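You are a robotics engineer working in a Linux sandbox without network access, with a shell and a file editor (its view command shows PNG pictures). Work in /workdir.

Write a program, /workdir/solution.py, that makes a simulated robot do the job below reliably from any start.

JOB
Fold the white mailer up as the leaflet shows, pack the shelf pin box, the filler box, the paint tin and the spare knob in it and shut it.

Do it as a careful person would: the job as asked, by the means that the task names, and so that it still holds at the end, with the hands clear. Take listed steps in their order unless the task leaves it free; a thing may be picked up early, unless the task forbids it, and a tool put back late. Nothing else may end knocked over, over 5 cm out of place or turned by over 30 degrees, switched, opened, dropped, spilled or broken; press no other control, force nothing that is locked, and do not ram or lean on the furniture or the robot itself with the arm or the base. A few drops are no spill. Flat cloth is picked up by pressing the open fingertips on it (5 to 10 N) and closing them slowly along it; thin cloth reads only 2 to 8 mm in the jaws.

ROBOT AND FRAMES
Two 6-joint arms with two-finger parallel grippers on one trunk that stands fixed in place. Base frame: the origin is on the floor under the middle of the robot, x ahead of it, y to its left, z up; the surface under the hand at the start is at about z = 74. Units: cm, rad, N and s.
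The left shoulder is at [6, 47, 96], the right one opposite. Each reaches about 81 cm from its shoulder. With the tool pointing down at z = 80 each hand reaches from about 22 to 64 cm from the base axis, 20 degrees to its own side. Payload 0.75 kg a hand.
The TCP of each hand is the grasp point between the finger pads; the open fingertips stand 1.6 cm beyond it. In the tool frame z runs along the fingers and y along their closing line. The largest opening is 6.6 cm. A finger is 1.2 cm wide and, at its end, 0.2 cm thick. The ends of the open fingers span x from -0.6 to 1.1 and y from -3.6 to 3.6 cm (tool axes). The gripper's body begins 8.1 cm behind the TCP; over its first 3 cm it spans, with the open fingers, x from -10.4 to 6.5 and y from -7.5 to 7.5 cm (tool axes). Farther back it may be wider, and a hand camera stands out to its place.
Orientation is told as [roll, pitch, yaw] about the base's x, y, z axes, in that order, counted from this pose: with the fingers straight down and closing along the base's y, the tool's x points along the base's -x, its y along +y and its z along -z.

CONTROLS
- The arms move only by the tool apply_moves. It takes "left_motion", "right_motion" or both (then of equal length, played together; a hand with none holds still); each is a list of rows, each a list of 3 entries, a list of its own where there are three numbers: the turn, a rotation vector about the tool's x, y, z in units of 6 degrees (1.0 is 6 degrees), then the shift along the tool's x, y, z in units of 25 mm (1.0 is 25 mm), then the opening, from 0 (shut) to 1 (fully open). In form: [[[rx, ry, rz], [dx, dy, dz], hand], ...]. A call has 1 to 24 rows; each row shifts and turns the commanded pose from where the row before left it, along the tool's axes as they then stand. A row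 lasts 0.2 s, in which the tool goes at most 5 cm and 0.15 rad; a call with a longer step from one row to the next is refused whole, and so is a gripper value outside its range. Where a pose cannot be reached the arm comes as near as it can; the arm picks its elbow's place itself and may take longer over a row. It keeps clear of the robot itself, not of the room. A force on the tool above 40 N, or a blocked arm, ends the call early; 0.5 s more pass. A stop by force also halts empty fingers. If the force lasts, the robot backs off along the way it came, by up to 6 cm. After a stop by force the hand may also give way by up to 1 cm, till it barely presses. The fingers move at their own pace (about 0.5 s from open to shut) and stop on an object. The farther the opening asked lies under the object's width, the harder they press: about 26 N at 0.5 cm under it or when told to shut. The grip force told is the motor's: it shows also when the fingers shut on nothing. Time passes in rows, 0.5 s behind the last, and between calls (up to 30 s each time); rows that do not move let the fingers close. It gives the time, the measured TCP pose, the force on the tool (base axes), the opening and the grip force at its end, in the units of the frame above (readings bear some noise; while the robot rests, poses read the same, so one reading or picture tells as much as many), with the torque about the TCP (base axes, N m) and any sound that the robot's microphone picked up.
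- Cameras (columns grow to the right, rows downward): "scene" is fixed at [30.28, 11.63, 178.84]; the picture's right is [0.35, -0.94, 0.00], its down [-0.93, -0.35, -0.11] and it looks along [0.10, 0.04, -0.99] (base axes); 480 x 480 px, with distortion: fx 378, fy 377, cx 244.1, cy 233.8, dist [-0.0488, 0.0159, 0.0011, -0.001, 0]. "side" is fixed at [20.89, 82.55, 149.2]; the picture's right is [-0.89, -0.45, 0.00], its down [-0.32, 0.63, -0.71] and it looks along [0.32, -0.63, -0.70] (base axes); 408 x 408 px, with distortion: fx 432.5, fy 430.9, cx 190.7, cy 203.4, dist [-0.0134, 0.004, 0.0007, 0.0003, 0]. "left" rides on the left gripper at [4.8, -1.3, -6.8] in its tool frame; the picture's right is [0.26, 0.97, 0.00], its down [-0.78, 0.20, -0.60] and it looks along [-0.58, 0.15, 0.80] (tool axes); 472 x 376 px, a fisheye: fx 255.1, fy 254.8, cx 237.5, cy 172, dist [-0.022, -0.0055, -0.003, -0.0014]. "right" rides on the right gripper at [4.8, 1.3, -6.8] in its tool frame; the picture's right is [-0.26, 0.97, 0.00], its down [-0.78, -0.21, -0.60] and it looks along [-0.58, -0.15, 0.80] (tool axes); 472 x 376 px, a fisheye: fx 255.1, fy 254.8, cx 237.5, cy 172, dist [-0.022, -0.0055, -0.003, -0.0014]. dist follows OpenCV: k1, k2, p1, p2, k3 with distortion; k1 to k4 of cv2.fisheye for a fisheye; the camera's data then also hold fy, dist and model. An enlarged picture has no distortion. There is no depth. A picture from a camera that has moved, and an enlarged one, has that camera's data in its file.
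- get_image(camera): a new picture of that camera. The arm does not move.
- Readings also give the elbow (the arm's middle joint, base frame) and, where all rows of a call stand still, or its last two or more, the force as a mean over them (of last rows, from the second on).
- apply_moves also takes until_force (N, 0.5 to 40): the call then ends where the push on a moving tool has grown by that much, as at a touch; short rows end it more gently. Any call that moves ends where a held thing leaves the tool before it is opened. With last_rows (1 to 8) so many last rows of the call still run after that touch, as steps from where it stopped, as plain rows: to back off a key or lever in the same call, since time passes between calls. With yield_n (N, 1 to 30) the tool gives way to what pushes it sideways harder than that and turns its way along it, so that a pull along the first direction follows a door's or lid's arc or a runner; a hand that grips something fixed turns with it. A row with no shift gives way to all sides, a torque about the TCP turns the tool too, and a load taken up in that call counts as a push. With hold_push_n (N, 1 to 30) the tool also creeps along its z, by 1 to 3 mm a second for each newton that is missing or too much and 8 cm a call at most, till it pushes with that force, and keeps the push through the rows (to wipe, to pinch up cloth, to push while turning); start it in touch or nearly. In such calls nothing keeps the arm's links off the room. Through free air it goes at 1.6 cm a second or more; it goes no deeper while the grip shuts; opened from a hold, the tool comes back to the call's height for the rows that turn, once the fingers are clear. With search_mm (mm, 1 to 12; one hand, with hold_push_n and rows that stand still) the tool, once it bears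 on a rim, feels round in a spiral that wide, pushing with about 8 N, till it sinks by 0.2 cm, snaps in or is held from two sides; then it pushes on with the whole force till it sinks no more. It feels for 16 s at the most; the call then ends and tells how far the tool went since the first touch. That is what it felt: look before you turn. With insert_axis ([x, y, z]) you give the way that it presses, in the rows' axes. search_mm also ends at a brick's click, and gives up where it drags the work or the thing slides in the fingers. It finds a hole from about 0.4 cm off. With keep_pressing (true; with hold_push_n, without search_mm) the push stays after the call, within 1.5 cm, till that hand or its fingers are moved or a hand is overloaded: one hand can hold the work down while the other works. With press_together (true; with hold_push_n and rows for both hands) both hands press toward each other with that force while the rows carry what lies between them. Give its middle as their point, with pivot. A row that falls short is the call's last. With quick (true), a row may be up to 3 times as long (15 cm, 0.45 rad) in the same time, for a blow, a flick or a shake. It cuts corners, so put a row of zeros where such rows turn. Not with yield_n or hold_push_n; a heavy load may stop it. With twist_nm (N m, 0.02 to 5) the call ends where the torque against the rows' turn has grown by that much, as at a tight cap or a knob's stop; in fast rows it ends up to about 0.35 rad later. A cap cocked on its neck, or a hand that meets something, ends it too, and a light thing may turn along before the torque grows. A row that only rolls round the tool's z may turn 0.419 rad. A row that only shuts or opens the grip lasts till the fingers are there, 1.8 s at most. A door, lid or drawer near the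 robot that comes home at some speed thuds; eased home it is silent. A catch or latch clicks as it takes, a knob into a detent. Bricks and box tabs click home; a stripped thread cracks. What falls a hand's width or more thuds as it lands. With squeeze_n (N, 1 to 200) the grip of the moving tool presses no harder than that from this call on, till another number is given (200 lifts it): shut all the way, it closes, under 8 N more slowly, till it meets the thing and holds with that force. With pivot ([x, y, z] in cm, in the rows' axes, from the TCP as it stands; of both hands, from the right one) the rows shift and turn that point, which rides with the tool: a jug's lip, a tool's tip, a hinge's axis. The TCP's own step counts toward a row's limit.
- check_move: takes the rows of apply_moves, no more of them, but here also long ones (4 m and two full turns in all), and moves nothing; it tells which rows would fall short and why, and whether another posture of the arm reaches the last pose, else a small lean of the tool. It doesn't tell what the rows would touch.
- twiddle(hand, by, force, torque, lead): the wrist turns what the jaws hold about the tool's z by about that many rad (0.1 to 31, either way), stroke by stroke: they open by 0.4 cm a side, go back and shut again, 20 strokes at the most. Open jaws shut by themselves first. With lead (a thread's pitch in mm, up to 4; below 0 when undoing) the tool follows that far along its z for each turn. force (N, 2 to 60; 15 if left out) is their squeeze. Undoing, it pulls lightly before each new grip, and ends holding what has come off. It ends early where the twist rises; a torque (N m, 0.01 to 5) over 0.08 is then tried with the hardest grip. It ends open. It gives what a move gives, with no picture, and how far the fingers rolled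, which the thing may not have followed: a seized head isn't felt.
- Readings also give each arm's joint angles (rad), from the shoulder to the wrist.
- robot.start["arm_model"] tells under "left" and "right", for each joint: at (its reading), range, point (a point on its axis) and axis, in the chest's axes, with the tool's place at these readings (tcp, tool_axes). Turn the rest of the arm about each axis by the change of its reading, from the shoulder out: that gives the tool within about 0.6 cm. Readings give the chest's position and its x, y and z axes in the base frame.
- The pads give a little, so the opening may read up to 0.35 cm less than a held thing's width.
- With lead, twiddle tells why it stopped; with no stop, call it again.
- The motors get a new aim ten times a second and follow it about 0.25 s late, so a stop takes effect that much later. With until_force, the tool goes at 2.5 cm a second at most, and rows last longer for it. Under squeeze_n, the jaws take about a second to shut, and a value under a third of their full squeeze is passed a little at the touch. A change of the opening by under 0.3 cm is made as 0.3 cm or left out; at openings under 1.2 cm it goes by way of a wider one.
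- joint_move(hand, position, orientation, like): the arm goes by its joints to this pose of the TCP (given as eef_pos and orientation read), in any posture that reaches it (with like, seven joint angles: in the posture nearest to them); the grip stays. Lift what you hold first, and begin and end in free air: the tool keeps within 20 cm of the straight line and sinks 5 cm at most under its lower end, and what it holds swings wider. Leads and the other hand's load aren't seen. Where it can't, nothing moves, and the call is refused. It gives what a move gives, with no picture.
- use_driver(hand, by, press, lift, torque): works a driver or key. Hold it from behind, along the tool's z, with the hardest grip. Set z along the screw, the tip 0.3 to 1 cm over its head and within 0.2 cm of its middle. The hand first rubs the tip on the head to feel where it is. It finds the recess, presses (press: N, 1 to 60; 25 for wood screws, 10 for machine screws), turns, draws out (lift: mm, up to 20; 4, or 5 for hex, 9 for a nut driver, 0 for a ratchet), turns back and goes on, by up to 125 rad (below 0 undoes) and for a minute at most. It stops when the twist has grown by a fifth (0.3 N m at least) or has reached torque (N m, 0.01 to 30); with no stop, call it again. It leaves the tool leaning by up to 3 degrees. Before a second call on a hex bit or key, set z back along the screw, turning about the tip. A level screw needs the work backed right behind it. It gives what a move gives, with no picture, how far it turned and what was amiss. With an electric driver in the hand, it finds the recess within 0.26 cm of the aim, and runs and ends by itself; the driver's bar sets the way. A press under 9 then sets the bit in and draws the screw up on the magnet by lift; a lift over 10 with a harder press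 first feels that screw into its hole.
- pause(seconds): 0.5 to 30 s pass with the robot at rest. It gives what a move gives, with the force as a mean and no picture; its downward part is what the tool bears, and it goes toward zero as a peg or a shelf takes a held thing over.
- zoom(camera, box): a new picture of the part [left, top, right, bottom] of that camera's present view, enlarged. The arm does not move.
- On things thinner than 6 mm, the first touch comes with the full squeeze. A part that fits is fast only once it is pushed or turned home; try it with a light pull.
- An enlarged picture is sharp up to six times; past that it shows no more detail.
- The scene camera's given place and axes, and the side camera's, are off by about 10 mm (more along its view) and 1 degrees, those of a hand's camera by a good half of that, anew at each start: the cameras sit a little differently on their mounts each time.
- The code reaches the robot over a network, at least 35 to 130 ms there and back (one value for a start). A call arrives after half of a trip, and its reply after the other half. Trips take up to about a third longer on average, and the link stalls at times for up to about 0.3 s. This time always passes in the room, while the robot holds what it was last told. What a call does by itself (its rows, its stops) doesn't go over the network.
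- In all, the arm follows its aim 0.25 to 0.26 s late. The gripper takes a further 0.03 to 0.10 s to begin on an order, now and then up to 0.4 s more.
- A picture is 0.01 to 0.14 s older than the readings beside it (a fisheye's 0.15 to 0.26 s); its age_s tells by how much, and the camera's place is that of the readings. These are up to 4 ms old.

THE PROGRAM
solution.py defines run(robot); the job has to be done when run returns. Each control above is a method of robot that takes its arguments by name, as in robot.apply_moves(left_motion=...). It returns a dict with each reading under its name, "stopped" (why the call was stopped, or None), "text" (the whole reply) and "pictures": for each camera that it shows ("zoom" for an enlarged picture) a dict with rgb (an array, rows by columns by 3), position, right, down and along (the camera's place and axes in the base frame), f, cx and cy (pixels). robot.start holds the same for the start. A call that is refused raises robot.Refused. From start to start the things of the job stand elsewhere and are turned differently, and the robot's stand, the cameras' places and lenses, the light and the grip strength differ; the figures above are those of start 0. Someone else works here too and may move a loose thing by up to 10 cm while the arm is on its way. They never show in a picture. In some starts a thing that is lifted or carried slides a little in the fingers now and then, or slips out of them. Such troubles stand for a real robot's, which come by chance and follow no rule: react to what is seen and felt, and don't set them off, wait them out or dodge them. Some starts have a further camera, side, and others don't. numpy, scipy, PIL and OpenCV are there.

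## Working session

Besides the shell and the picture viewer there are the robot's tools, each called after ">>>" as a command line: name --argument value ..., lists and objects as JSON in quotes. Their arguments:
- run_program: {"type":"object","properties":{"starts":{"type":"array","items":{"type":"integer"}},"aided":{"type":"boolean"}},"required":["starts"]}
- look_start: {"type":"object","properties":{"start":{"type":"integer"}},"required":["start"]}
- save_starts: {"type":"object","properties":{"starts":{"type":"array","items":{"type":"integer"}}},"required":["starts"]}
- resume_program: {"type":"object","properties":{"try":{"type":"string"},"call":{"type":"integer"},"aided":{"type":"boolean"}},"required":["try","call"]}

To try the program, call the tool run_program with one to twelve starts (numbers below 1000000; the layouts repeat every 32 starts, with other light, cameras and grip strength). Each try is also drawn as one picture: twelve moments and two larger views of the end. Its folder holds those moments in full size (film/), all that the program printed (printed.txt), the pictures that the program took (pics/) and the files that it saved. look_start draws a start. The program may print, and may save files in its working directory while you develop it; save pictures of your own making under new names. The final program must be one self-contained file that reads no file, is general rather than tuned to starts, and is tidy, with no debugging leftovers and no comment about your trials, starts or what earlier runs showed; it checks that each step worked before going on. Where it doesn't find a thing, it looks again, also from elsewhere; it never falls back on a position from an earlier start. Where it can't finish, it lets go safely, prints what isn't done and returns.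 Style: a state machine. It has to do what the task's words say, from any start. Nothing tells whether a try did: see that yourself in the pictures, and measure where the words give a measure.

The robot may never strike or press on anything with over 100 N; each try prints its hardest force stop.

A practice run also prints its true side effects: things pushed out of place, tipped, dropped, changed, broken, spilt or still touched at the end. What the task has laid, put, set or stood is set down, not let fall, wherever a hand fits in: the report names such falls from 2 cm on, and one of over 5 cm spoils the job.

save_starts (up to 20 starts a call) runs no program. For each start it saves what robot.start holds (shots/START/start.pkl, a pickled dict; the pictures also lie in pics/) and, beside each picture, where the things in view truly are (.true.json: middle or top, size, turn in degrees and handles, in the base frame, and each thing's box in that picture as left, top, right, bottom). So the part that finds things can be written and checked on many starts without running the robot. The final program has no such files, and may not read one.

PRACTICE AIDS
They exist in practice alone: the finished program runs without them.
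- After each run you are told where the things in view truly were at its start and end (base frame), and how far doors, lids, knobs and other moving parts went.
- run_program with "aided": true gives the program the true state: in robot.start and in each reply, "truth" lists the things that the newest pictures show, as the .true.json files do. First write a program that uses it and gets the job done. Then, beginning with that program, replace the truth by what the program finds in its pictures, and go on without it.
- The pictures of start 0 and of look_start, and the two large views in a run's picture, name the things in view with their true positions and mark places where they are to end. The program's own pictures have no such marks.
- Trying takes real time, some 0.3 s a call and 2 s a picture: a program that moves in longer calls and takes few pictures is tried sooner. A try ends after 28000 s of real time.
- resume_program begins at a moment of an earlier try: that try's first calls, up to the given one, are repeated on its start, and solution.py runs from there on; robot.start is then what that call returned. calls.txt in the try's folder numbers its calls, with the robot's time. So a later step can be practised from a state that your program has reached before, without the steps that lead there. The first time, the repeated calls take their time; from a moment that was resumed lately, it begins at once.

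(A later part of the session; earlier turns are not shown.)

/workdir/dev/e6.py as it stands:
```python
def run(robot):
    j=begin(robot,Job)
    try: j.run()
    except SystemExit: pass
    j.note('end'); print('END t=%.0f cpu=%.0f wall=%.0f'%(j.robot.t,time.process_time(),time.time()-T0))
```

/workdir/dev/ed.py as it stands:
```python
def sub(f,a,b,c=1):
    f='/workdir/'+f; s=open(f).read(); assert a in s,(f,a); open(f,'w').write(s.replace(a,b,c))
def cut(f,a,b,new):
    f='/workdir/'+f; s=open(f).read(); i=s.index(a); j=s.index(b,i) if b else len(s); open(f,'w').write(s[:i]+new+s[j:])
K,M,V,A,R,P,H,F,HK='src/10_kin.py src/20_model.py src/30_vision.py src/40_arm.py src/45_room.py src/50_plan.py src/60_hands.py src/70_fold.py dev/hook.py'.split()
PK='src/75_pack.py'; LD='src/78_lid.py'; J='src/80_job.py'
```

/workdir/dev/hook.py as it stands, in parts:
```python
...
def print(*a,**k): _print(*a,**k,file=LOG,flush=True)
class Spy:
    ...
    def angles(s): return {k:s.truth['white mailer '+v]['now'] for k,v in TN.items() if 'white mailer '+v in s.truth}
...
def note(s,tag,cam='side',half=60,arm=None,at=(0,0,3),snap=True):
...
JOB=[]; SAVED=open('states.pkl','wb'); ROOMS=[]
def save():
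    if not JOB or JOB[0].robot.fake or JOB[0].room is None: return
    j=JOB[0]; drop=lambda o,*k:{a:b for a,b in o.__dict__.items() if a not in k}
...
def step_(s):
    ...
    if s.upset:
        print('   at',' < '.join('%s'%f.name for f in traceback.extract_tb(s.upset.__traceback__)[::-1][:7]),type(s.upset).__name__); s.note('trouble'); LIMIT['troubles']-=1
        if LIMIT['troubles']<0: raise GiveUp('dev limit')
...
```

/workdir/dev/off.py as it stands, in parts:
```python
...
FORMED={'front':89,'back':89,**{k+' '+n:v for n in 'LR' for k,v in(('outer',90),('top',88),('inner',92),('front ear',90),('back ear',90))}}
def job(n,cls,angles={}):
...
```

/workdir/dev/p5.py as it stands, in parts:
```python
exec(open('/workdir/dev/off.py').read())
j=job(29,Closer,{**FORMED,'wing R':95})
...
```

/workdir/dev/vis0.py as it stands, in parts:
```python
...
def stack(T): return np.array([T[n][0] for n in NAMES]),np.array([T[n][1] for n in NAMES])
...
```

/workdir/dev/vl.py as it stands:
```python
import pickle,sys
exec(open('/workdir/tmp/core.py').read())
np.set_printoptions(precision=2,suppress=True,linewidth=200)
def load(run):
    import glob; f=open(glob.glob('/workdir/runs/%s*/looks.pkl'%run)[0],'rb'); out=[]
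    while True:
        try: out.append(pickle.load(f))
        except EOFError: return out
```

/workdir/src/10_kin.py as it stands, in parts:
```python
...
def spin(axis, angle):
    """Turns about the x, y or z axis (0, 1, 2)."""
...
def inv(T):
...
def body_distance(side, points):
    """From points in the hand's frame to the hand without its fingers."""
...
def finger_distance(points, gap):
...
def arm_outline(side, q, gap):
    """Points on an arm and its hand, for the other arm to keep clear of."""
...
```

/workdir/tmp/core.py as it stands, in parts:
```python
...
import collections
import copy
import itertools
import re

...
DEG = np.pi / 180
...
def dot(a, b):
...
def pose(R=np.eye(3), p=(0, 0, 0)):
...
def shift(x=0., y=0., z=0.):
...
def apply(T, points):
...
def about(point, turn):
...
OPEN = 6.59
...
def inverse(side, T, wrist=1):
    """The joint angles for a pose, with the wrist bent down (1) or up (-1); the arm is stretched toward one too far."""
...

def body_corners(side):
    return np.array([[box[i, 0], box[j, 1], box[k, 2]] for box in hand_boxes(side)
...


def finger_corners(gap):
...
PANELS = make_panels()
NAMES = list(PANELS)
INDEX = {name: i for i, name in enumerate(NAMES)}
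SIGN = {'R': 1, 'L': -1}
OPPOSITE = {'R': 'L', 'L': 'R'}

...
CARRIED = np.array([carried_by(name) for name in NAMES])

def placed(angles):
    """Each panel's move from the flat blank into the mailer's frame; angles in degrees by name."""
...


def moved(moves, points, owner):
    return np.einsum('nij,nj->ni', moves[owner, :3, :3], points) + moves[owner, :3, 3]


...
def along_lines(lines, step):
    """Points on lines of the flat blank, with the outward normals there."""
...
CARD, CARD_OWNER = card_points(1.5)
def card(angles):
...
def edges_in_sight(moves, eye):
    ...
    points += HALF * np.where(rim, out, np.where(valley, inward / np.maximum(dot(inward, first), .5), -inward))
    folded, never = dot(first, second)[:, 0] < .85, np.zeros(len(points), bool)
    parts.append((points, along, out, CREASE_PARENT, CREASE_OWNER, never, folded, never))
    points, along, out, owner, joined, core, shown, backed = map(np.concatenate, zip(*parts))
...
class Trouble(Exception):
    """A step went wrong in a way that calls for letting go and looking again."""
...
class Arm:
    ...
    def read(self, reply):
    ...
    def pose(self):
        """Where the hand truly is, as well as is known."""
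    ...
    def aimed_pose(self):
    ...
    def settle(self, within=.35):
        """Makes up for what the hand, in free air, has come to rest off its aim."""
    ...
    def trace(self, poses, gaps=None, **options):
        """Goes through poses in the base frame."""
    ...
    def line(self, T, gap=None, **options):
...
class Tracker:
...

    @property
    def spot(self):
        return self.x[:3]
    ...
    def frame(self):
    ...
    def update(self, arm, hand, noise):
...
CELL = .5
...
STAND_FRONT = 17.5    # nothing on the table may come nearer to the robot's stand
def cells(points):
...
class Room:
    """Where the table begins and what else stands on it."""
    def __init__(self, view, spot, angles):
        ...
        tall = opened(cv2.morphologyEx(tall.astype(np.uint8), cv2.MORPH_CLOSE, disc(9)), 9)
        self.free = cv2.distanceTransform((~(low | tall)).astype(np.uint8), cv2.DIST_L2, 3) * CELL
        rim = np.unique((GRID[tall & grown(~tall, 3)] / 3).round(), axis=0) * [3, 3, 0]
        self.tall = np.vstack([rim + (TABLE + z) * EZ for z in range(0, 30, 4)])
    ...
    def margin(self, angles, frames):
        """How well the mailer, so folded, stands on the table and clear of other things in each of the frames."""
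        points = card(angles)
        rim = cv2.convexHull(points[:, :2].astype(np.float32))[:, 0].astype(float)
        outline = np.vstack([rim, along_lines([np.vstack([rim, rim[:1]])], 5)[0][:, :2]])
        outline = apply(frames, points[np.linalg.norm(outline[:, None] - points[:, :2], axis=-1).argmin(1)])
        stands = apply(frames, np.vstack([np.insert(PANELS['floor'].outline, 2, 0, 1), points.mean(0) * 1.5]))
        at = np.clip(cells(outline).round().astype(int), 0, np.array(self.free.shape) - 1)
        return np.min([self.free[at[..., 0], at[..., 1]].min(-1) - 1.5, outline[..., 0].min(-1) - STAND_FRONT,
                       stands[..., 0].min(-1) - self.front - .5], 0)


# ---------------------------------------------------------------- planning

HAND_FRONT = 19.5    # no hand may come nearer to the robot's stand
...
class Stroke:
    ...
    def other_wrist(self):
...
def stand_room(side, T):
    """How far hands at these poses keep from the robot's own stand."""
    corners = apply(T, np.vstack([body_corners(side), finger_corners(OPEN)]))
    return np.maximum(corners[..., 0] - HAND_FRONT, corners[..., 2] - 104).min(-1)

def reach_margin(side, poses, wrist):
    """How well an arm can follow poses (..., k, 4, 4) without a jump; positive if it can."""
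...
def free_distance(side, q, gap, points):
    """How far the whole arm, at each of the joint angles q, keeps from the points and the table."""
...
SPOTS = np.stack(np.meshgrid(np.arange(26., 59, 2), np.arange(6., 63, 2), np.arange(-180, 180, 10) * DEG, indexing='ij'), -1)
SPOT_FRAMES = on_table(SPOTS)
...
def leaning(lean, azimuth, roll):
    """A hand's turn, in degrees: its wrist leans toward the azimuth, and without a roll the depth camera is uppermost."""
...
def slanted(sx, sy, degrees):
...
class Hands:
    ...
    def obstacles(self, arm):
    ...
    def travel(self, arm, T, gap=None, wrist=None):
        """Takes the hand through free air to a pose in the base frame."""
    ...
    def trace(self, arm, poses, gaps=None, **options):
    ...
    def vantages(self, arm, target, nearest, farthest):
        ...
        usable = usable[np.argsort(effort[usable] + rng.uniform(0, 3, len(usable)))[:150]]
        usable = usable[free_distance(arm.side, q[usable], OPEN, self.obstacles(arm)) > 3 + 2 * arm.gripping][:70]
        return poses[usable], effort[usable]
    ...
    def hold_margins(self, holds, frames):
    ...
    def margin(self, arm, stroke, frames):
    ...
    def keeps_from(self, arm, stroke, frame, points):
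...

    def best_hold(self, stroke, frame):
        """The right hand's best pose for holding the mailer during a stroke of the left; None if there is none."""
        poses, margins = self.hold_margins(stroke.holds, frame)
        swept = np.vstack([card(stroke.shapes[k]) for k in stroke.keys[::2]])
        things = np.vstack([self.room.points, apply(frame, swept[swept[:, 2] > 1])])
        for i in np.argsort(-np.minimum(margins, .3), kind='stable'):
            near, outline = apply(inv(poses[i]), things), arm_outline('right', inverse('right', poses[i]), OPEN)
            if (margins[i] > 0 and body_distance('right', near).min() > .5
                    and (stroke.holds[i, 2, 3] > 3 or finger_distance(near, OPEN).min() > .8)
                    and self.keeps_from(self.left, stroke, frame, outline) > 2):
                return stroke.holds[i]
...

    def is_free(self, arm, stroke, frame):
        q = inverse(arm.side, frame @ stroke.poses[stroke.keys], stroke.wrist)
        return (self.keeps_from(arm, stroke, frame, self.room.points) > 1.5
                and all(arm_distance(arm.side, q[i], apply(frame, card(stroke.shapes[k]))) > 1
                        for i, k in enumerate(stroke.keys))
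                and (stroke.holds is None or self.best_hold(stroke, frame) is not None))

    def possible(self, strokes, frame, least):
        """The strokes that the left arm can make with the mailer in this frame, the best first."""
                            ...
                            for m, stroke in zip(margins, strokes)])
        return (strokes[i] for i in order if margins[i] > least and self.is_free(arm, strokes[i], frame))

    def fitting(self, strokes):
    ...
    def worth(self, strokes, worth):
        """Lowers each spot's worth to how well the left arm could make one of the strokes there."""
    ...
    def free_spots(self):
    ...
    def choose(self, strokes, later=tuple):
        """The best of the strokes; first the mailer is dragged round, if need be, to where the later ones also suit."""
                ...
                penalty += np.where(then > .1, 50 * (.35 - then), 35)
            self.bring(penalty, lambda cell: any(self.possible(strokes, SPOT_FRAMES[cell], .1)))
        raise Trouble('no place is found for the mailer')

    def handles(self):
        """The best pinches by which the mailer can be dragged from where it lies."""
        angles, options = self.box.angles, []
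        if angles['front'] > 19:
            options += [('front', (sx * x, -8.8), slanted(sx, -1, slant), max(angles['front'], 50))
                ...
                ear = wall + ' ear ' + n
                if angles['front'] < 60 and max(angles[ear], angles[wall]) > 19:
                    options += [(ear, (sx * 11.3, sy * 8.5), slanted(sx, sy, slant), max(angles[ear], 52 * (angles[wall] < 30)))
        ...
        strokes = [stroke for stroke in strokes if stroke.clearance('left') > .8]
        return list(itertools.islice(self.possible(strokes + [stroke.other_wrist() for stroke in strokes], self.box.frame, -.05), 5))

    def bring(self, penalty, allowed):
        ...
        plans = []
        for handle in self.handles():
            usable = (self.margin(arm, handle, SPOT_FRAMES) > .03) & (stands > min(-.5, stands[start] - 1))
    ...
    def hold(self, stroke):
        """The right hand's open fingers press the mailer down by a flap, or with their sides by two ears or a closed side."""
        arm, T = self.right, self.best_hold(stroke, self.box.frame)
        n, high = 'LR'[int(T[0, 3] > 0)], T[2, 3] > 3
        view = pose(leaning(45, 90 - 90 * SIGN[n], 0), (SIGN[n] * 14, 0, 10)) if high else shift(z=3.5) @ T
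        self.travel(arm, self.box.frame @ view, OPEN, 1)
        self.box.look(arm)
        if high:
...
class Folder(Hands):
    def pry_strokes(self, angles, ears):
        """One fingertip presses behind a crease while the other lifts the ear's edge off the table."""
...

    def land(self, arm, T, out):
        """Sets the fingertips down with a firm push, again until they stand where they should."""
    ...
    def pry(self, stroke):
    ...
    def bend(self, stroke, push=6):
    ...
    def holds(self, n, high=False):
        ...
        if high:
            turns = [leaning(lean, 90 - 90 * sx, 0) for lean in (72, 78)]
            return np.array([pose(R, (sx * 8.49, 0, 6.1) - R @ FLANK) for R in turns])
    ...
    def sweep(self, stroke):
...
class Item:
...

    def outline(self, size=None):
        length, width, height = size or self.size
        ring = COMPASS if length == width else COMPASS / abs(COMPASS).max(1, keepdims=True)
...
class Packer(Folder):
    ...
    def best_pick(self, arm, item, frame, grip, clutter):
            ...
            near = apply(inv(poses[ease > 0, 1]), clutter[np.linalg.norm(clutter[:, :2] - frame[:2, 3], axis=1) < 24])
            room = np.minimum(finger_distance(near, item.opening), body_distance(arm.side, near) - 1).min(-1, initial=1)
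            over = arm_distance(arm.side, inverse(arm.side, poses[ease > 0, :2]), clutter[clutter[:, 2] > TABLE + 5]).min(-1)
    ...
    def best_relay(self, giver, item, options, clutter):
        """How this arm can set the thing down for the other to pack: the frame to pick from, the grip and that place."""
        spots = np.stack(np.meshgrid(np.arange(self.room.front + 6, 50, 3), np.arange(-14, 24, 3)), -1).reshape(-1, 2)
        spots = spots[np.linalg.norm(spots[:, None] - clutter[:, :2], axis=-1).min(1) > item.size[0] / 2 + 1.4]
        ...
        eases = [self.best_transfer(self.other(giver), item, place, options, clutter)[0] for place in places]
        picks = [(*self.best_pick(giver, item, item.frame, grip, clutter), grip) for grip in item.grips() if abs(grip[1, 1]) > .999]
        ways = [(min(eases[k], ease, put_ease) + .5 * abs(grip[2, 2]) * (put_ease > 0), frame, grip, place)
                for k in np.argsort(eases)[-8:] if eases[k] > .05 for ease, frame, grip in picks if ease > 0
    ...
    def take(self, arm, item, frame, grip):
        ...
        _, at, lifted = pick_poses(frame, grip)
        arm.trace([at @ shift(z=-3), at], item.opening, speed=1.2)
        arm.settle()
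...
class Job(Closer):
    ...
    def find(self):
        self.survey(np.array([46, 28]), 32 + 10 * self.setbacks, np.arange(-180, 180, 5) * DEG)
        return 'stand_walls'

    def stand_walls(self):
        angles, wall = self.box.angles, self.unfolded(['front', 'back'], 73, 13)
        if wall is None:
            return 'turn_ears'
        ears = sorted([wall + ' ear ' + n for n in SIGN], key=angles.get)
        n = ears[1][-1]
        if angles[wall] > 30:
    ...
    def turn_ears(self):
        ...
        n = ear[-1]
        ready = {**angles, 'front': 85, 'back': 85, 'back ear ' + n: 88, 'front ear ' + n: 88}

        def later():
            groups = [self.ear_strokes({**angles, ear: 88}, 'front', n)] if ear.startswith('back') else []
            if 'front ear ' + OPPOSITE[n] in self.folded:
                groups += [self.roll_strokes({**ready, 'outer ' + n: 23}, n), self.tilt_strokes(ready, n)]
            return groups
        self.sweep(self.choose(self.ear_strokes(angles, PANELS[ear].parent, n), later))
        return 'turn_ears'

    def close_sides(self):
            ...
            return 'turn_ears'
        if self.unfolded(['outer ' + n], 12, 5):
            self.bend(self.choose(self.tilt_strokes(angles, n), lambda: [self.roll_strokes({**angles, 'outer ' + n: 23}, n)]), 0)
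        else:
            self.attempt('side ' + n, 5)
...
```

```bash
cd /workdir && python - <<'E'
exec(open('/workdir/dev/ed.py').read())
sub(K,"import copy\n","import copy\nimport functools\n")
cut(M,"def placed(angles):","def moved(",'''@functools.lru_cache(20000)
def folded(name, angle):
    return about(PANELS[name].crease, PANELS[name].axis * angle * DEG)


def placed(angles):
    """Each panel's move from the flat blank into the mailer's frame; angles in degrees by name."""
    moves = [np.eye(4)]
    for name in NAMES[1:]:
        moves.append(moves[INDEX[PANELS[name].parent]] @ folded(name, float(angles.get(name, 0))))
    return np.array(moves)


''')
sub(V,"    folded, never = dot(first","    bent, never = dot(first")
sub(V,"never, folded, never))","never, bent, never))")
sub(P,"""    corners = apply(T, np.vstack([body_corners(side), finger_corners(OPEN)]))
    return np.maximum(corners[..., 0] - HAND_FRONT, corners[..., 2] - 104).min(-1)""","""    corners = np.insert(np.vstack([body_corners(side), finger_corners(OPEN)]), 3, 1, 1)
    x, z = (corners @ T[..., axis, :].reshape(-1, 4).T for axis in (0, 2))
    return np.maximum(x - HAND_FRONT, z - 104).min(0).reshape(T.shape[:-2])""")
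sub(K,"def body_corners(side):","@functools.lru_cache()\ndef body_corners(side):")
sub(H,"2 * arm.gripping][:70]","2 * arm.gripping][:50]")
E
cat > dev/all.sh <<'E'
# usage: all.sh "starts"
cd /workdir; export OMP_NUM_THREADS=1; cat src/[1-8]*.py > tmp/core.py; cat tmp/core.py dev/hook.py dev/e6.py > solution.py
echo $1 | tr ' ' '\n' | xargs -P2 -I{} sh -c 'TROUBLES=${TR:-1} WD=/workdir/tmp/d{} python dev/fake.py {} > tmp/o{}.txt 2>&1; echo {} $(grep -v "FAKE limit" tmp/o{}.txt | tail -3 | cut -c1-150) drags $(grep -c "^drag" tmp/d{}/log.txt) $(grep -h "Troub\|   at\|END" tmp/d{}/log.txt | sed "s/Trouble while//" | awk "!s[\$0]++" | cut -c1-110)'
E
time sh dev/all.sh "0 1 2 3 4 5 6 7 8 9 10 11"
```

```text
0 FAKE ok 152 calls 215.3999999999963 drags 4 closing the sides: no place is found for the mailer at bring < choose < close_sides < step Trouble END t=215 cpu=21 wall=21
1 FAKE ok 327 calls 451.3999999999829 drags 12 packing the things: the mailer cannot be brought into reach at drag < drag_ < bring < pack < pack_things < step Trouble END t=451 cpu=39 wall=39
3 FAKE ok 104 calls 123.00000000000121 drags 3 turning the ears in: the mailer offers no grip at bring < choose < turn_ears < step Trouble END t=123 cpu=10 wall=9
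4 FAKE ok 28 calls 18.799999999999965 drags 0 standing the front and back walls up: the mailer offers no grip at bring < choose < stand_walls < step Trouble END t=19 cpu=3 wall=3
2 FAKE ok 428 calls 599.5999999999993 drags 10 END t=600 cpu=47 wall=48
5 FAKE ok 138 calls 206.7999999999968 drags 3 closing the sides: no place is found for the mailer at bring < choose < close_sides < step Trouble END t=207 cpu=17 wall=17
7 FAKE ok 152 calls 225.39999999999574 drags 4 closing the sides: no place is found for the mailer at bring < choose < close_sides < step Trouble END t=225 cpu=21 wall=21
6 FAKE ok 405 calls 567.7999999999921 drags 9 END t=568 cpu=36 wall=36
9 FAKE ok 28 calls 19.199999999999964 drags 0 standing the front and back walls up: the mailer offers no grip at bring < choose < stand_walls < step Trouble END t=19 cpu=3 wall=2
8 FAKE ok 171 calls 226.79999999999566 drags 5 closing the sides: no place is found for the mailer at bring < choose < close_sides < step Trouble END t=227 cpu=23 wall=22
11 FAKE ok 386 calls 551.7999999999885 drags 7 END t=552 cpu=40 wall=40
10 FAKE ok 402 calls 552.3999999999886 drags 9 folding the lid's wings: a pose is out of reach at follow < cross < travel < hold < reach < reach_ < sweep Trouble END t=552 cpu=46 wall=47
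real	2m37.531s
user	4m51.091s
sys	0m17.503s
```

```bash
cd /workdir && python - <<'E'
exec(open('/workdir/dev/ed.py').read())
sub(HK,"if not JOB or JOB[0].robot.fake or JOB[0].room is None","if not JOB or JOB[0].room is None")
sub(HK,"s.note('trouble'); LIMIT","s.note('trouble'); save(); LIMIT")
open('/workdir/dev/off.py','a').write('''def load(d,n=None):
    import glob
    f=open((glob.glob('/workdir/runs/%s*'%d) if isinstance(d,str) else ['/workdir/tmp/d%d'%d])[0]+'/states.pkl','rb')
    while True:
        try: k,v=pickle.load(f)
        except EOFError: break
        if k=='room': room=v
        else:
            S=v
            if k==n: break
    j=Job(type('R',(),dict(start=pickle.load(open('/workdir/shots/0/start.pkl','rb'))))()); j.__dict__.update(S['j']); j.box.__dict__.update(S['box']); j.room=Room.__new__(Room); j.room.__dict__.update(room); j.truth=S['truth']
    for i,d in zip(j.items,S['items']): i.__dict__.update(d)
    for k,a in j.arms.items(): a.__dict__.update(S['arms'][k]); a.sample=j.robot.start['pictures'][k]
    print('spot',j.box.spot/[1,1,DEG],'front',j.room.front,'tray',j.room.tray[:2],'leaflet',j.room.tall[:,:2].min(0),j.room.tall[:,1].max(),{''.join(w[0] for w in k.split()):round(v) for k,v in j.box.angles.items() if abs(v)>1 and k not in j.box.locked}); return j
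def show(tag,w):
    print(tag,(w>.1).sum(),' '.join('%d:%d'%(y,c) for y,c in zip(range(-180,180,10),(w>.1).sum((0,1))) if c), *((SPOTS[w>.1].min(0)[:2],SPOTS[w>.1].max(0)[:2]) if (w>.1).any() else ''))
''')
E
TR=0 sh dev/all.sh "0 1 3 4 5 7 8 9" >/dev/null; cat > dev/p6.py <<'E'
exec(open('/workdir/dev/off.py').read())
for d in (0,5,7,8):
    j=load(d); A=j.box.angles; n=next(n for n in j.sides() if 'outer '+n not in j.box.locked)
    S=j.fitting(j.roll_strokes({**A,'outer '+n:23},n)); show('roll '+n,j.worth(S,j.free_spots())); show(' any',j.worth(S,.35+0*j.free_spots()))
for d in (1,3,4,9): j=load(d)
E
OMP_NUM_THREADS=1 python dev/p6.py
```

```text
spot [40.53 27.81 79.54] front 27.5 tray [38.  -6.5] leaflet [75.  9.] 57.0 {'f': 84, 'b': 79, 'feR': 88, 'beR': 88, 'oR': 23, 'feL': 88, 'beL': 88}
roll R 0 
 any 185 70:23 80:62 90:53 100:42 110:5 [32.  6.] [52. 24.]
spot [40.37 30.08 61.19] front 21.5 tray [39. -3.] leaflet [69.  6.] 57.0 {'f': 84, 'b': 79, 'feR': 88, 'beR': 88, 'oR': 23, 'feL': 88, 'beL': 88}
roll R 0 
 any 208 70:23 80:66 90:72 100:42 110:5 [30.  6.] [52. 26.]
spot [  42.23   25.93 -119.55] front 23.0 tray [ 39.5 -10.5] leaflet [66. -6.] 48.0 {'f': 84, 'b': 79, 'feR': 88, 'beR': 88, 'feL': 88, 'beL': 88, 'oL': 23}
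roll L 0 
 any 176 -110:34 -100:63 -90:53 -80:26 [34.  6.] [54. 22.]
spot [40.47 25.83 89.53] front 32.0 tray [46.5 -8. ] leaflet [78. 12.] 60.0 {'f': 84, 'b': 79, 'feR': 88, 'beR': 88, 'oR': 23, 'feL': 88, 'beL': 88}
roll R 0 
 any 131 70:23 80:49 90:35 100:19 110:5 [38.  6.] [52. 22.]
spot [ 45.93  38.08 -59.6 ] front 18.0 tray [29.5 -6.5] leaflet [63. 12.] 78.0 {}
spot [ 54.09  29.58 108.89] front 22.5 tray [ 37.5 -12. ] leaflet [63. 12.] 72.0 {'f': 87, 'b': 87, 'feR': 3, 'beR': 3}
spot [ 48.7  24.7 -35. ] front 27.5 tray [ 45.5 -17.5] leaflet [72. 12.] 63.0 {'feL': 22}
spot [ 46.1  20.5 -67. ] front 32.5 tray [ 49.5 -17.5] leaflet [75. -6.] 42.0 {'feR': 22}
```

```bash
cd /workdir && python - <<'E'
exec(open('/workdir/dev/ed.py').read())
sub(R,"        self.free = cv2.distanceTransform((~(low | tall)).astype(np.uint8), cv2.DIST_L2, 3) * CELL\n",
"        self.free, self.free_above = (cv2.distanceTransform((~taken).astype(np.uint8), cv2.DIST_L2, 3) * CELL for taken in (low | tall, tall))\n")
cut(R,"        points = card(angles)\n        rim",None,'''        points = card(angles)
        stands = apply(frames, np.vstack([np.insert(PANELS['floor'].outline, 2, 0, 1), points.mean(0) * 1.5]))
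        margins = [stands[..., 0].min(-1) - self.front - .5]
        for part, free in ((points[points[:, 2] < 2.2], self.free), (points, self.free_above)):
            rim = cv2.convexHull(part[:, :2].astype(np.float32))[:, 0].astype(float)
            outline = np.vstack([rim, along_lines([np.vstack([rim, rim[:1]])], 5)[0][:, :2]])
            outline = apply(frames, part[np.linalg.norm(outline[:, None] - part[:, :2], axis=-1).argmin(1)])
            at = np.clip(cells(outline).round().astype(int), 0, np.array(free.shape) - 1)
            margins += [free[at[..., 0], at[..., 1]].min(-1) - 1.5, outline[..., 0].min(-1) - STAND_FRONT]
        return np.min(margins, 0)
''')
sub(H,"def handles(self):","def handles(self, angles, least=-.05):")
sub(H,"        angles, options = self.box.angles, []\n","""        options = [('wing ' + n, (sx * 10, 17), slanted(sx, 1, slant), 0) for n, sx in SIGN.items() for slant in (80, 55)
                   if angles['back'] > 60 and angles['wing ' + n] < 10]
""")
sub(H,"        return list(itertools.islice(self.possible(strokes + [stroke.other_wrist() for stroke in strokes], self.box.frame, -.05), 5))",
"""        strokes = list(self.possible(strokes + [stroke.other_wrist() for stroke in strokes], self.box.frame, least))
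        return ([stroke for stroke in strokes if 'wing' not in stroke.name] or strokes)[:5]""")
sub(H,"for handle in self.handles():","for handle in self.handles(self.box.angles):")
sub(H,"can be dragged from where it lies.","can be dragged from where it lies; a wing is the last resort.")
sub(H,"""        view = pose(leaning(45, 90 - 90 * SIGN[n], 0), (SIGN[n] * 14, 0, 10)) if high else shift(z=3.5) @ T
        self.travel(arm, self.box.frame @ view, OPEN, 1)
""","""        views = self.box.frame @ ([pose(leaning(lean, 90 - 90 * SIGN[n] + aside, 0), (SIGN[n] * x, -1, 10))
                                   for x in (14, 17) for lean in (45, 54) for aside in (0, -20, 20)] if high else [shift(z=3.5) @ T])
        ease = np.minimum(reach_margin('right', views[:, None], 1), free_distance('right', inverse('right', views), OPEN, self.obstacles(arm)) / 20)
        self.travel(arm, views[np.minimum(ease, .1).argmax()], OPEN, 1)
""")
sub(F,"    def land(self",'''    def best_pry(self, ears):
        """How to lift one of these ears or, while the mailer offers no grip, any ear that will give one."""
        angles = self.box.angles
        if self.handles(angles):
            return self.choose(self.pry_strokes(angles, [ear for ear in ears if angles[ear] > 3] or ears))
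        strokes = self.fitting(self.pry_strokes(angles, [ear for ear in EARS if max(angles[ear], angles[PANELS[ear].parent]) < RAISED]))
        strokes = sorted(self.possible(strokes, self.box.frame, 0), key=lambda stroke: (angles[stroke.name] < 3, stroke.name not in ears))
        for least, stroke in itertools.product((.12, 0), strokes):
            if self.handles({**angles, stroke.name: RAISED + 2}, least):
                return stroke
        raise Trouble('no ear is within reach')

    def land(self''')
sub(M,"OPPOSITE = {","EARS = [name for name in NAMES if ' ear ' in name]\nRAISED = 19.5    # a finger fits under a panel that stands this steep\nOPPOSITE = {")
sub(H,"angles['front'] > 19:","angles['front'] > RAISED:")
sub(H,"angles[wall]) > 19:","angles[wall]) > RAISED:")
cut(J,"        ears = sorted(","        return 'stand_walls'\n\n    def turn",'''        ears = [wall + ' ear ' + n for n in SIGN]
        ear = max(ears, key=angles.get)
        strokes = self.wall_strokes(angles, wall, ear[-1])
        if angles[wall] > 30:
            self.bend(self.choose(strokes))
        elif angles[ear] > RAISED and (self.handles(angles) or any(self.possible(self.fitting(strokes), self.box.frame, .08))):
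            self.bend(self.choose(strokes, lambda: [self.wall_strokes({**angles, wall: 38, ear: 31}, wall, ear[-1])]))
        else:
            self.pry(self.best_pry(ears))
''')
sub(J,"""        if self.unfolded(['outer ' + n], 12, 5):
            self.bend(self.choose(self.tilt_strokes(angles, n), lambda: [self.roll_strokes({**angles, 'outer ' + n: 23}, n)]), 0)
""","""        flat = self.unfolded(['outer ' + n, 'outer ' + OPPOSITE[n]], 12, 5)
        if flat:
            self.bend(self.choose(self.tilt_strokes(angles, flat[-1]), lambda: [self.tilt_strokes(angles, OPPOSITE[flat[-1]])]), 0)
""")
cut(J,"        ready = {**angles, 'front': 85","        return 'turn_ears'\n\n    def close",'''
        def later():
            groups = [self.ear_strokes({**angles, ear: 88}, 'front', n)] if ear.startswith('back') else []
            if 'front ear ' + OPPOSITE[n] in self.folded:
                groups += [self.tilt_strokes({**angles, **dict.fromkeys(EARS, 88)}, side) for side in SIGN]
            return groups
        self.sweep(self.choose(self.ear_strokes(angles, PANELS[ear].parent, n), later))
''')
sub(H,"""        swept = np.vstack([card(stroke.shapes[k]) for k in stroke.keys[::2]])
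""","""        firm = ~CARRIED[INDEX['outer ' + 'LR'[int(stroke.holds[0, 0, 3] > 0)]], CARD_OWNER]
        swept = np.vstack([card(stroke.shapes[k])[firm] for k in stroke.keys[::2]])
""")
E
cat src/[1-8]*.py > tmp/core.py; cat > dev/p6.py <<'E'
exec(open('/workdir/dev/off.py').read())
j=load(1); it=next(i for i in j.items if not i.packed); print(it.name,it.frame[:2,3],np.arctan2(it.frame[1,0],it.frame[0,0])/DEG); cl=j.clutter(it)
for a in j.arms.values(): print(a.side,len(j.place_options(a,it)),max(j.best_pick(a,it,it.frame,g,cl)[0] for g in it.grips()))
rng=np.random.default_rng(0)
for n in range(32):
    j=job(n,Job); home=j.box.spot.copy(); out=''
    for k in range(16):
        a=rng.uniform(0,7); j.box.x[:3]=home+(k>0)*np.r_[rng.uniform(3,10)*np.r_[np.cos(a),np.sin(a)],rng.normal()*.15]
        if j.room.margin(j.box.angles,j.box.frame)<-2.5 and k: continue
        try: out+=j.best_pry(['front ear L','front ear R']).name[0]
        except Trouble: out+='X%s'%(j.box.spot/[1,1,DEG]).round().astype(int)
    print(n,out,end=' | ')
E
OMP_NUM_THREADS=1 python dev/p6.py; grep -A12 "STATE pack" tmp/d1/log.txt | grep drag | tr '\n' ' '
```

```text
spot [ 45.93  38.08 -59.6 ] front 18.0 tray [29.5 -6.5] leaflet [63. 12.] 78.0 {}
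shelf pin box [23.4 -9.1] 84.0
left 6 -0.5237338680459342
right 0 -0.5237338680459342
0 fbbbbfffbbbbbbbb | 1 ffbbbbfffbfbbff | 2 bbbbbbbbbbbbbb | 3 ffffffffffffX[ 37  29 183]f | 4 bX[ 55  17 -46]bfbbfbbfbbbbbf | 5 ffbfffffffff | 6 ffffffffffffffff | 7 bbffbbfbbfbbfbf | 8 bfbfbX[  43   39 -161]bfffX[  44   35 -190]bffbf | 9 bbbbfbfffffbffb | 10 fbfbfbffbX[ 58  23 -16]bfbbff | 11 fbfbfffffffffb | 12 ffffffffffff | 13 bfbbffbbfbbbbbbf | 14 bfbffbfbfbffbfff | 15 bbbfbbbbbfbbb | 16 fbffbbfffff | 17 bbfbbfbbbbbf | 18 ffffffffffffffff | 19 bbfbfbffff | 20 fffffffffffffX[ 41  19 -72]ff | 21 fbbffbbbbfbbbfff | 22 ffbffffbfbffffff | 23 fffbbfbbffffffff | 24 ffbfffffffffbfff | 25 fbbfffbbfffbbffb | 26 ffffffffffffffff | 27 fbffffffff | 28 ffbffbbfffffbfbb | 29 fbffffbfffbfffff | 30 ffffffbbfffbbfff | 31 ffffffffffffffff | drag by front to [  46.   24. -100.] drag by front to [ 46.  34. -70.] drag by front to [ 46.  38. -60.] drag by front to [ 46.  38. -60.]    at drag < drag_ < bring < pack < pack_things < step Trouble 
```

```bash
cd /workdir && cat > dev/p6.py <<'E'
exec(open('/workdir/dev/off.py').read())
for n in range(32):
    j=job(n,Job,FORMED); j.box.x[:3]=42,30,1.5; out=''
    for it in j.items:
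        cl=j.clutter(it); e=max(j.best_pick(a,it,it.frame,g,cl)[0] for g in it.grips() if abs(g[1,1])>.98 for a in j.arms.values())
        if e<.25 or it.frame[0,3]<28: out+=' %s %.2f %s %.0f;'%(it.name,e,it.frame[:2,3],np.arctan2(it.frame[1,0],it.frame[0,0])/DEG)
    if out: print(n,out)
E
OMP_NUM_THREADS=1 python dev/p6.py; sed -n 1,30p dev/probe.py | cut -c1-200
```

```text
1  filler box 0.83 [25.6 -1.7] 167; shelf pin box -0.52 [23.4 -9.1] 84;
3  filler box 0.06 [ 39.7 -17.7] -26;
15  paint tin 1.00 [27.9 -9.5] -80;
19  paint tin 0.91 [ 25.4 -19.8] 2; shelf pin box 0.78 [ 25.  -10.2] 6;
def run(robot):
    import pickle
    a=Arm(robot,'left'); a.resync(); rng=np.random.default_rng(1); out=[]
    T0=pose(DOWN,[45,40,92]); a.follow([a.aim_for(T0)],speed=4); a.resync(0)
    for i in range(110):
        while True:
            az=rng.uniform(-np.pi,np.pi); lean=rng.choice([0,20,40,55])*DEG; y=rng.uniform(5,75); z=74+rng.choice([.5,3,6,12])
            R=rot(np.array([np.cos(az),np.sin(az),0])*lean)@DOWN@spin(2,rng.uniform(-np.pi,np.pi))
            Ts=np.array([pose(R,[x,y,z]) for x in np.arange(43,12,-1.5)]); q=inverse('left',Ts); ok=joint_room(q)>0
            n=len(ok) if ok.all() else ok.argmin()
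            if n>=12 and abs(np.diff(q[:n],axis=0)).max()<.5: break
        qs=np.linspace(a.q,q[0],4)[1:-1]; way=list(forward('left',qs))+list(Ts[:n]); rows=[]; c=a.command
        for T in way:
            st=shift(*TIP)@inv(c)@T@shift(*-TIP); c=T; rows.append([(rotvec(st[:3,:3])/(6*DEG)).tolist(),(st[:3,3]/2.5).tolist(),1.])
        try: r=robot.check_move(left_motion=rows)
        except robot.Refused as e: print(e); continue
        out.append((np.array(way),r['text']))
        if i<3: print({k:v for k,v in r.items() if k!='pictures'})
    pickle.dump(out,open('probe.pkl','wb'))
```

```bash
cd /workdir && python - <<'E'
exec(open('/workdir/dev/ed.py').read())
cut(PK,"    @property\n    def opening","    def outline(self, size=None):\n        length",'''    def opening(self, grip):
        return min(OPEN, self.size[int(abs(grip[1, 1]) > .5)] + 2.3)

    def fits(self, gap):
        return gap < OPEN - .3 and any(abs(gap - width) < .7 for width in self.size[:2])

''')
sub(PK,"finger_distance(near, item.opening)","finger_distance(near, item.opening(grip))")
sub(PK,"at], item.opening, speed","at], item.opening(grip), speed")
sub(PK,"""        picks = [(*self.best_pick(giver, item, item.frame, grip, clutter), grip) for grip in item.grips() if abs(grip[1, 1]) > .999]
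""","")
sub(PK,"""        spots = np.stack(np.meshgrid(np.arange(self.room.front + 6""","""        for turn in (0, np.pi / 2)[:1 + (item.size[0] < OPEN - 1)]:
            grips = pose(spin(2, turn)) @ [grip for grip in item.grips() if abs(grip[1, 1]) > .999]
            picks = [(*self.best_pick(giver, item, item.frame, grip, clutter), grip) for grip in grips]
            if any(pick[0] > 0 for pick in picks):
                break
        else:
            return None
        spots = np.stack(np.meshgrid(np.arange(self.room.front + 6""")
sub(PK,"        arm.trace([at @ shift(z=-3), at], item.opening(grip), speed=1.2)\n        arm.settle()\n","        for T in (at @ shift(z=-2.5), at):\n            arm.line(T, item.opening(grip), speed=1.2)\n            arm.settle()\n")
sub(F,"""        for least, stroke in itertools.product((.12, 0), strokes):
            if self.handles(""","""        for least, stroke in itertools.product((.12, 0, -.5), strokes):
            if self.handles(""")
E
time sh dev/all.sh "0 1 3 4 5 7 8 9 10 12 13 14 15 16 17 18 19 20" | sed 's/FAKE ok [0-9]* calls [0-9.]*//'
```

```text
0  drags 8 END t=555 cpu=35 wall=35
1  drags 10 END t=594 cpu=38 wall=38
3  drags 9 closing the sides: the mailer cannot be brought into reach at drag < drag_ < bring < choose < close_sides < step Trouble END t=323 cpu=26 wall=25
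5  drags 8 closing the sides: the mailer cannot be brought into reach at drag < drag_ < bring < choose < close_sides < step Trouble END t=309 cpu=25 wall=25
4  drags 8 END t=606 cpu=49 wall=49
7  drags 9 END t=579 cpu=40 wall=40
8  drags 9 END t=608 cpu=39 wall=39
10  drags 9 END t=592 cpu=40 wall=40
9  drags 8 END t=626 cpu=41 wall=41
12  drags 7 closing the sides: the mailer cannot be brought into reach at drag < drag_ < bring < choose < close_sides < step Trouble END t=300 cpu=27 wall=27
13  drags 10 END t=598 cpu=43 wall=43
14  drags 10 END t=546 cpu=37 wall=37
15  drags 10 END t=599 cpu=43 wall=43
16  drags 7 END t=558 cpu=34 wall=34
18  drags 9 closing the sides: the mailer cannot be brought into reach at drag < drag_ < bring < choose < close_sides < step Trouble END t=310 cpu=30 wall=30
17  drags 9 END t=621 cpu=49 wall=50
19  drags 7 closing the sides: the mailer cannot be brought into reach at drag < drag_ < bring < choose < close_sides < step Trouble END t=305 cpu=24 wall=24
20  drags 7 closing the sides: the mailer cannot be brought into reach at drag < drag_ < bring < choose < close_sides < step Trouble END t=286 cpu=22 wall=22
real	5m30.243s
user	10m8.294s
sys	0m35.201s
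```

```bash
cd /workdir && cat > dev/p6.py <<'E'
exec(open('/workdir/dev/off.py').read())
for d in (3,5,12,18,19,20):
    j=load(d); A=j.box.angles; n=next(n for n in j.sides() if 'outer '+n not in j.box.locked)
    S=j.fitting(j.roll_strokes(A,n)); w=j.worth(S,j.free_spots()); show('  roll '+n,w); print('  allowed',sum(any(j.possible(S,F,.1)) for F in SPOT_FRAMES[w>.1]))
    os.system("grep '^drag' /workdir/tmp/d%d/log.txt | tail -5 | cut -c8- | tr -s ' ' | tr '\n' ' '; echo"%d)
E
OMP_NUM_THREADS=1 python -u dev/p6.py
```

```text
spot [34.4  13.63 89.55] front 22.5 tray [ 37.5 -12. ] leaflet [63. 12.] 72.0 {'feR': 88, 'beR': 88, 'oR': 23}
  roll R 155 70:23 80:58 90:50 100:24 [30.  6.] [52. 26.]
  allowed 117
 front to [ 40. 30. -110.]  front to [ 40. 16. -100.]  front to [34. 14. 90.]  front to [34. 14. 90.]  front to [34. 14. 90.] 
spot [ 34.07  21.44 -90.78] front 21.5 tray [39. -3.] leaflet [69.  6.] 57.0 {'feL': 88, 'beL': 88, 'oL': 23}
  roll L 8 -110:1 -100:4 -90:3 [34. 20.] [42. 22.]
  allowed 8
 front to [32. 32. 90.]  front to [30. 24. 90.]  front to [ 34. 22. -90.]  front to [ 34. 22. -90.]  front to [ 34. 22. -90.] 
spot [ 39.9    7.12 -90.56] front 21.5 tray [ 36. -17.] leaflet [ 30. -51.] 51.0 {'feL': 88, 'beL': 88, 'oL': 23}
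  roll L 166 -110:34 -100:61 -90:48 -80:23 [34.  6.] [54. 22.]
  allowed 141
 front to [ 42. 26. -120.]  front to [36. 22. 80.]  front to [ 40. 8. -90.]  front to [ 40. 8. -90.]  front to [ 40. 8. -90.] 
spot [ 35.93  19.42 -90.58] front 27.0 tray [46. -2.] leaflet [72. 12.] 63.0 {'feL': 88, 'beL': 88, 'oL': 23}
  roll L 13 -110:1 -100:6 -90:5 -80:1 [34. 18.] [42. 22.]
  allowed 13
 front to [42. 30. 60.]  front to [36. 24. 80.]  front to [ 36. 20. -90.]  front to [ 36. 20. -90.]  front to [ 36. 20. -90.] 
spot [ 39.63   7.52 -90.55] front 18.5 tray [ 29. -15.] leaflet [60.  6.] 60.0 {'feL': 88, 'beL': 88, 'oL': 23}
  roll L 160 -110:29 -100:61 -90:48 -80:22 [34.  6.] [52. 22.]
  allowed 128
 front to [ 38. 30. -110.]  front to [36. 22. 80.]  front to [ 40. 8. -90.]  front to [ 40. 8. -90.]  front to [ 40. 8. -90.] 
spot [ 40.29   9.53 -89.95] front 27.0 tray [ 44.5 -11. ] leaflet [72. 12.] 90.0 {'feL': 88, 'beL': 88, 'oL': 23}
  roll L 113 -110:22 -100:40 -90:35 -80:16 [34.  8.] [52. 22.]
  allowed 109
 front to [ 44. 26. -120.]  front to [38. 22. 80.]  front to [ 40. 10. -90.]  front to [ 40. 10. -90.]  front to [ 40. 10. -90.] 
```

```bash
cd /workdir && cat > dev/p6.py <<'E'
exec(open('/workdir/dev/off.py').read())
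for d in (3,5,12):
    j=load(d); A=j.box.angles; n=next(n for n in j.sides() if 'outer '+n not in j.box.locked); F=j.box.frame
    for s in j.fitting(j.roll_strokes(A,n)):
        if j.margin(j.left,s,F)>0:
            P,m=j.hold_margins(s.holds,F); print(round(j.margin(j.left,s,F),2),j.is_free(j.left,s,F),m,[(round(j.keeps_from(j.left,s,F,arm_outline('right',inverse('right',p),OPEN)),1),round(float(body_distance('right',apply(inv(p),j.room.points)).min()),1)) for p in P])
E
OMP_NUM_THREADS=1 python -u dev/p6.py | cut -c1-200
```

```text
spot [34.4  13.63 89.55] front 22.5 tray [ 37.5 -12. ] leaflet [63. 12.] 72.0 {'feR': 88, 'beR': 88, 'oR': 23}
0.3 False [0.3  0.23] [(np.float32(7.5), 0.5), (np.float32(7.4), -0.2)]
spot [ 34.07  21.44 -90.78] front 21.5 tray [39. -3.] leaflet [69.  6.] 57.0 {'feL': 88, 'beL': 88, 'oL': 23}
0.13 False [0.16 0.13] [(np.float32(7.5), 0.4), (np.float32(7.4), 0.1)]
spot [ 39.9    7.12 -90.56] front 21.5 tray [ 36. -17.] leaflet [ 30. -51.] 51.0 {'feL': 88, 'beL': 88, 'oL': 23}
0.32 False [0.32 0.28] [(np.float32(7.5), 0.3), (np.float32(7.4), -0.3)]
```

```bash
cd /workdir && python - <<'E'
exec(open('/workdir/dev/ed.py').read())
sub(F,"for lean in (72, 78)]","for lean in (72, 66)]")
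sub(H,"np.argsort(-np.minimum(margins, .3), kind='stable')","np.argsort(-np.minimum(margins, .1 if stroke.holds[0, 2, 3] > 3 else .3), kind='stable')")
sub(H,"def best_hold(self, stroke, frame):","def best_hold(self, stroke, frame, spare):")
sub(H,"""            if (margins[i] > 0 and body_distance('right', near).min() > .5
                    and (stroke.holds[i, 2, 3] > 3 or finger_distance(near, OPEN).min() > .8)
                    and self.keeps_from(self.left, stroke, frame, outline) > 2):""","""            if (margins[i] > spare / 20 and body_distance('right', near).min() > .5 + spare / 2
                    and (stroke.holds[i, 2, 3] > 3 or finger_distance(near, OPEN).min() > .8 + spare / 2)
                    and self.keeps_from(self.left, stroke, frame, outline) > 2 + spare):""")
sub(H,"def is_free(self, arm, stroke, frame):","def is_free(self, arm, stroke, frame, spare=0.):")
sub(H,"self.room.points) > 1.5\n","self.room.points) > 1.5 + spare\n")
sub(H,"card(stroke.shapes[k]))) > 1\n","card(stroke.shapes[k]))) > 1 + spare\n")
sub(H,"self.best_hold(stroke, frame) is not None","self.best_hold(stroke, frame, spare) is not None")
sub(H,"def possible(self, strokes, frame, least):","def possible(self, strokes, frame, least, spare=0.):")
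sub(H,"self.is_free(arm, strokes[i], frame))","self.is_free(arm, strokes[i], frame, spare))")
sub(H,"SPOT_FRAMES[cell], .1)","SPOT_FRAMES[cell], .1, .7)")
sub(PK,"SPOT_FRAMES[cell], .1)","SPOT_FRAMES[cell], .1, .7)")
sub(H,"        arm, T = self.right, self.best_hold(stroke, self.box.frame)\n","""        arm, holds = self.right, (self.best_hold(stroke, self.box.frame, spare) for spare in (.7, 0, -.7))
        T = next((T for T in holds if T is not None), None)
        if T is None:
            raise Trouble('the right hand finds no hold')
""")
E
time sh dev/all.sh "3 5 12 18 19 20 21 22 23 24 25 26 27 28 30 31" | sed 's/FAKE ok [0-9]* calls [0-9.]*//'
```

```text
3  drags 8 END t=573 cpu=38 wall=39
5  drags 10 END t=561 cpu=41 wall=41
12  drags 9 END t=621 cpu=42 wall=42
18  drags 9 folding the lid's wings: no free way for the right hand at travel < hold < reach < reach_ < sweep < fold_wings < step Trouble END t=526 cpu=42 wall=42
19  drags 8 END t=582 cpu=37 wall=37
20  drags 8 END t=600 cpu=36 wall=36
21  drags 6 END t=541 cpu=30 wall=31
22  drags 8 END t=560 cpu=39 wall=40
23  drags 10 END t=590 cpu=38 wall=38
24  drags 7 END t=607 cpu=39 wall=40
25  drags 9 END t=597 cpu=35 wall=35
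26  drags 7 END t=556 cpu=37 wall=38
27  drags 10 packing the things: the mailer cannot be brought into reach at drag < drag_ < bring < pack < pack_things < step Trouble END t=417 cpu=36 wall=36
28  drags 10 END t=569 cpu=41 wall=41
30  drags 7 END t=610 cpu=39 wall=39
31  drags 8 END t=589 cpu=38 wall=38
real	5m19.728s
user	9m40.140s
sys	0m30.160s
```

```bash
cd /workdir && cat > dev/p6.py <<'E'
exec(open('/workdir/dev/off.py').read())
j=load(27); it=next(i for i in j.items if not i.packed); print(it.name,it.frame[:2,3],np.arctan2(it.frame[1,0],it.frame[0,0])/DEG); cl=j.clutter(it)
for a in j.arms.values(): print(a.side,len(j.place_options(a,it)),max(j.best_pick(a,it,it.frame,g,cl)[0] for g in it.grips()))
os.system("grep '^drag' /workdir/tmp/d27/log.txt | tail -6 | cut -c8- | tr -s ' ' | tr '\n' ' '; echo")
j=load(18); A=j.box.angles; n=next(n for n in 'LR' if A['wing '+n]<80); A['wing '+n]=0; F=j.box.frame; a=j.right
s=next(j.possible(j.fitting(j.wing_strokes(A,n)),F,.08)); T=j.best_hold(s,F,0); print(T,(inv(F)@a.aimed_pose())[:3,3])
for z in (0,2.2,5):
    P=F@shift(z=z)@T; loc=apply(inv(P),j.obstacles(a)); print(z,inverse('right',P),body_distance('right',loc).min(),finger_distance(loc,4.2).min(),finger_distance(loc,OPEN).min())
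E
OMP_NUM_THREADS=1 python -u dev/p6.py | cut -c1-200
```

```text
spot [ 46.32  37.98 -59.63] front 22.0 tray [38.  -3.5] leaflet [57. 12.] 57.0 {}
filler box [44.2 -3.1] 45.0
left 6 -0.8092941947021742
right 0 1.0
 front to [30. 26. 90.]  front to [ 38. 22. -100.]  front to [ 46. 32. -70.]  front to [ 46. 38. -60.]  front to [ 46. 38. -60.]  front to [ 46. 38. -60.] 
spot [ 35.96  22.08 -99.54] front 27.0 tray [46. -2.] leaflet [72. 12.] 63.0 {}
[[ 0.34  0.   -0.94  5.09]
 [ 0.   -1.   -0.   -0.  ]
 [-0.94  0.   -0.34  6.08]
 [ 0.    0.    0.    1.  ]] [14. -1. 10.]
0 [ 1.04  1.    1.29  2.33  0.48 -2.52] 0.7249414 0.08798689 -0.7801802
2.2 [ 1.04  0.94  1.31  2.28  0.45 -2.46] 0.5731561 0.41822314 -0.7731378
5 [ 1.04  0.88  1.32  2.2   0.43 -2.38] 1.5127516 0.4333551 -0.75457644
```

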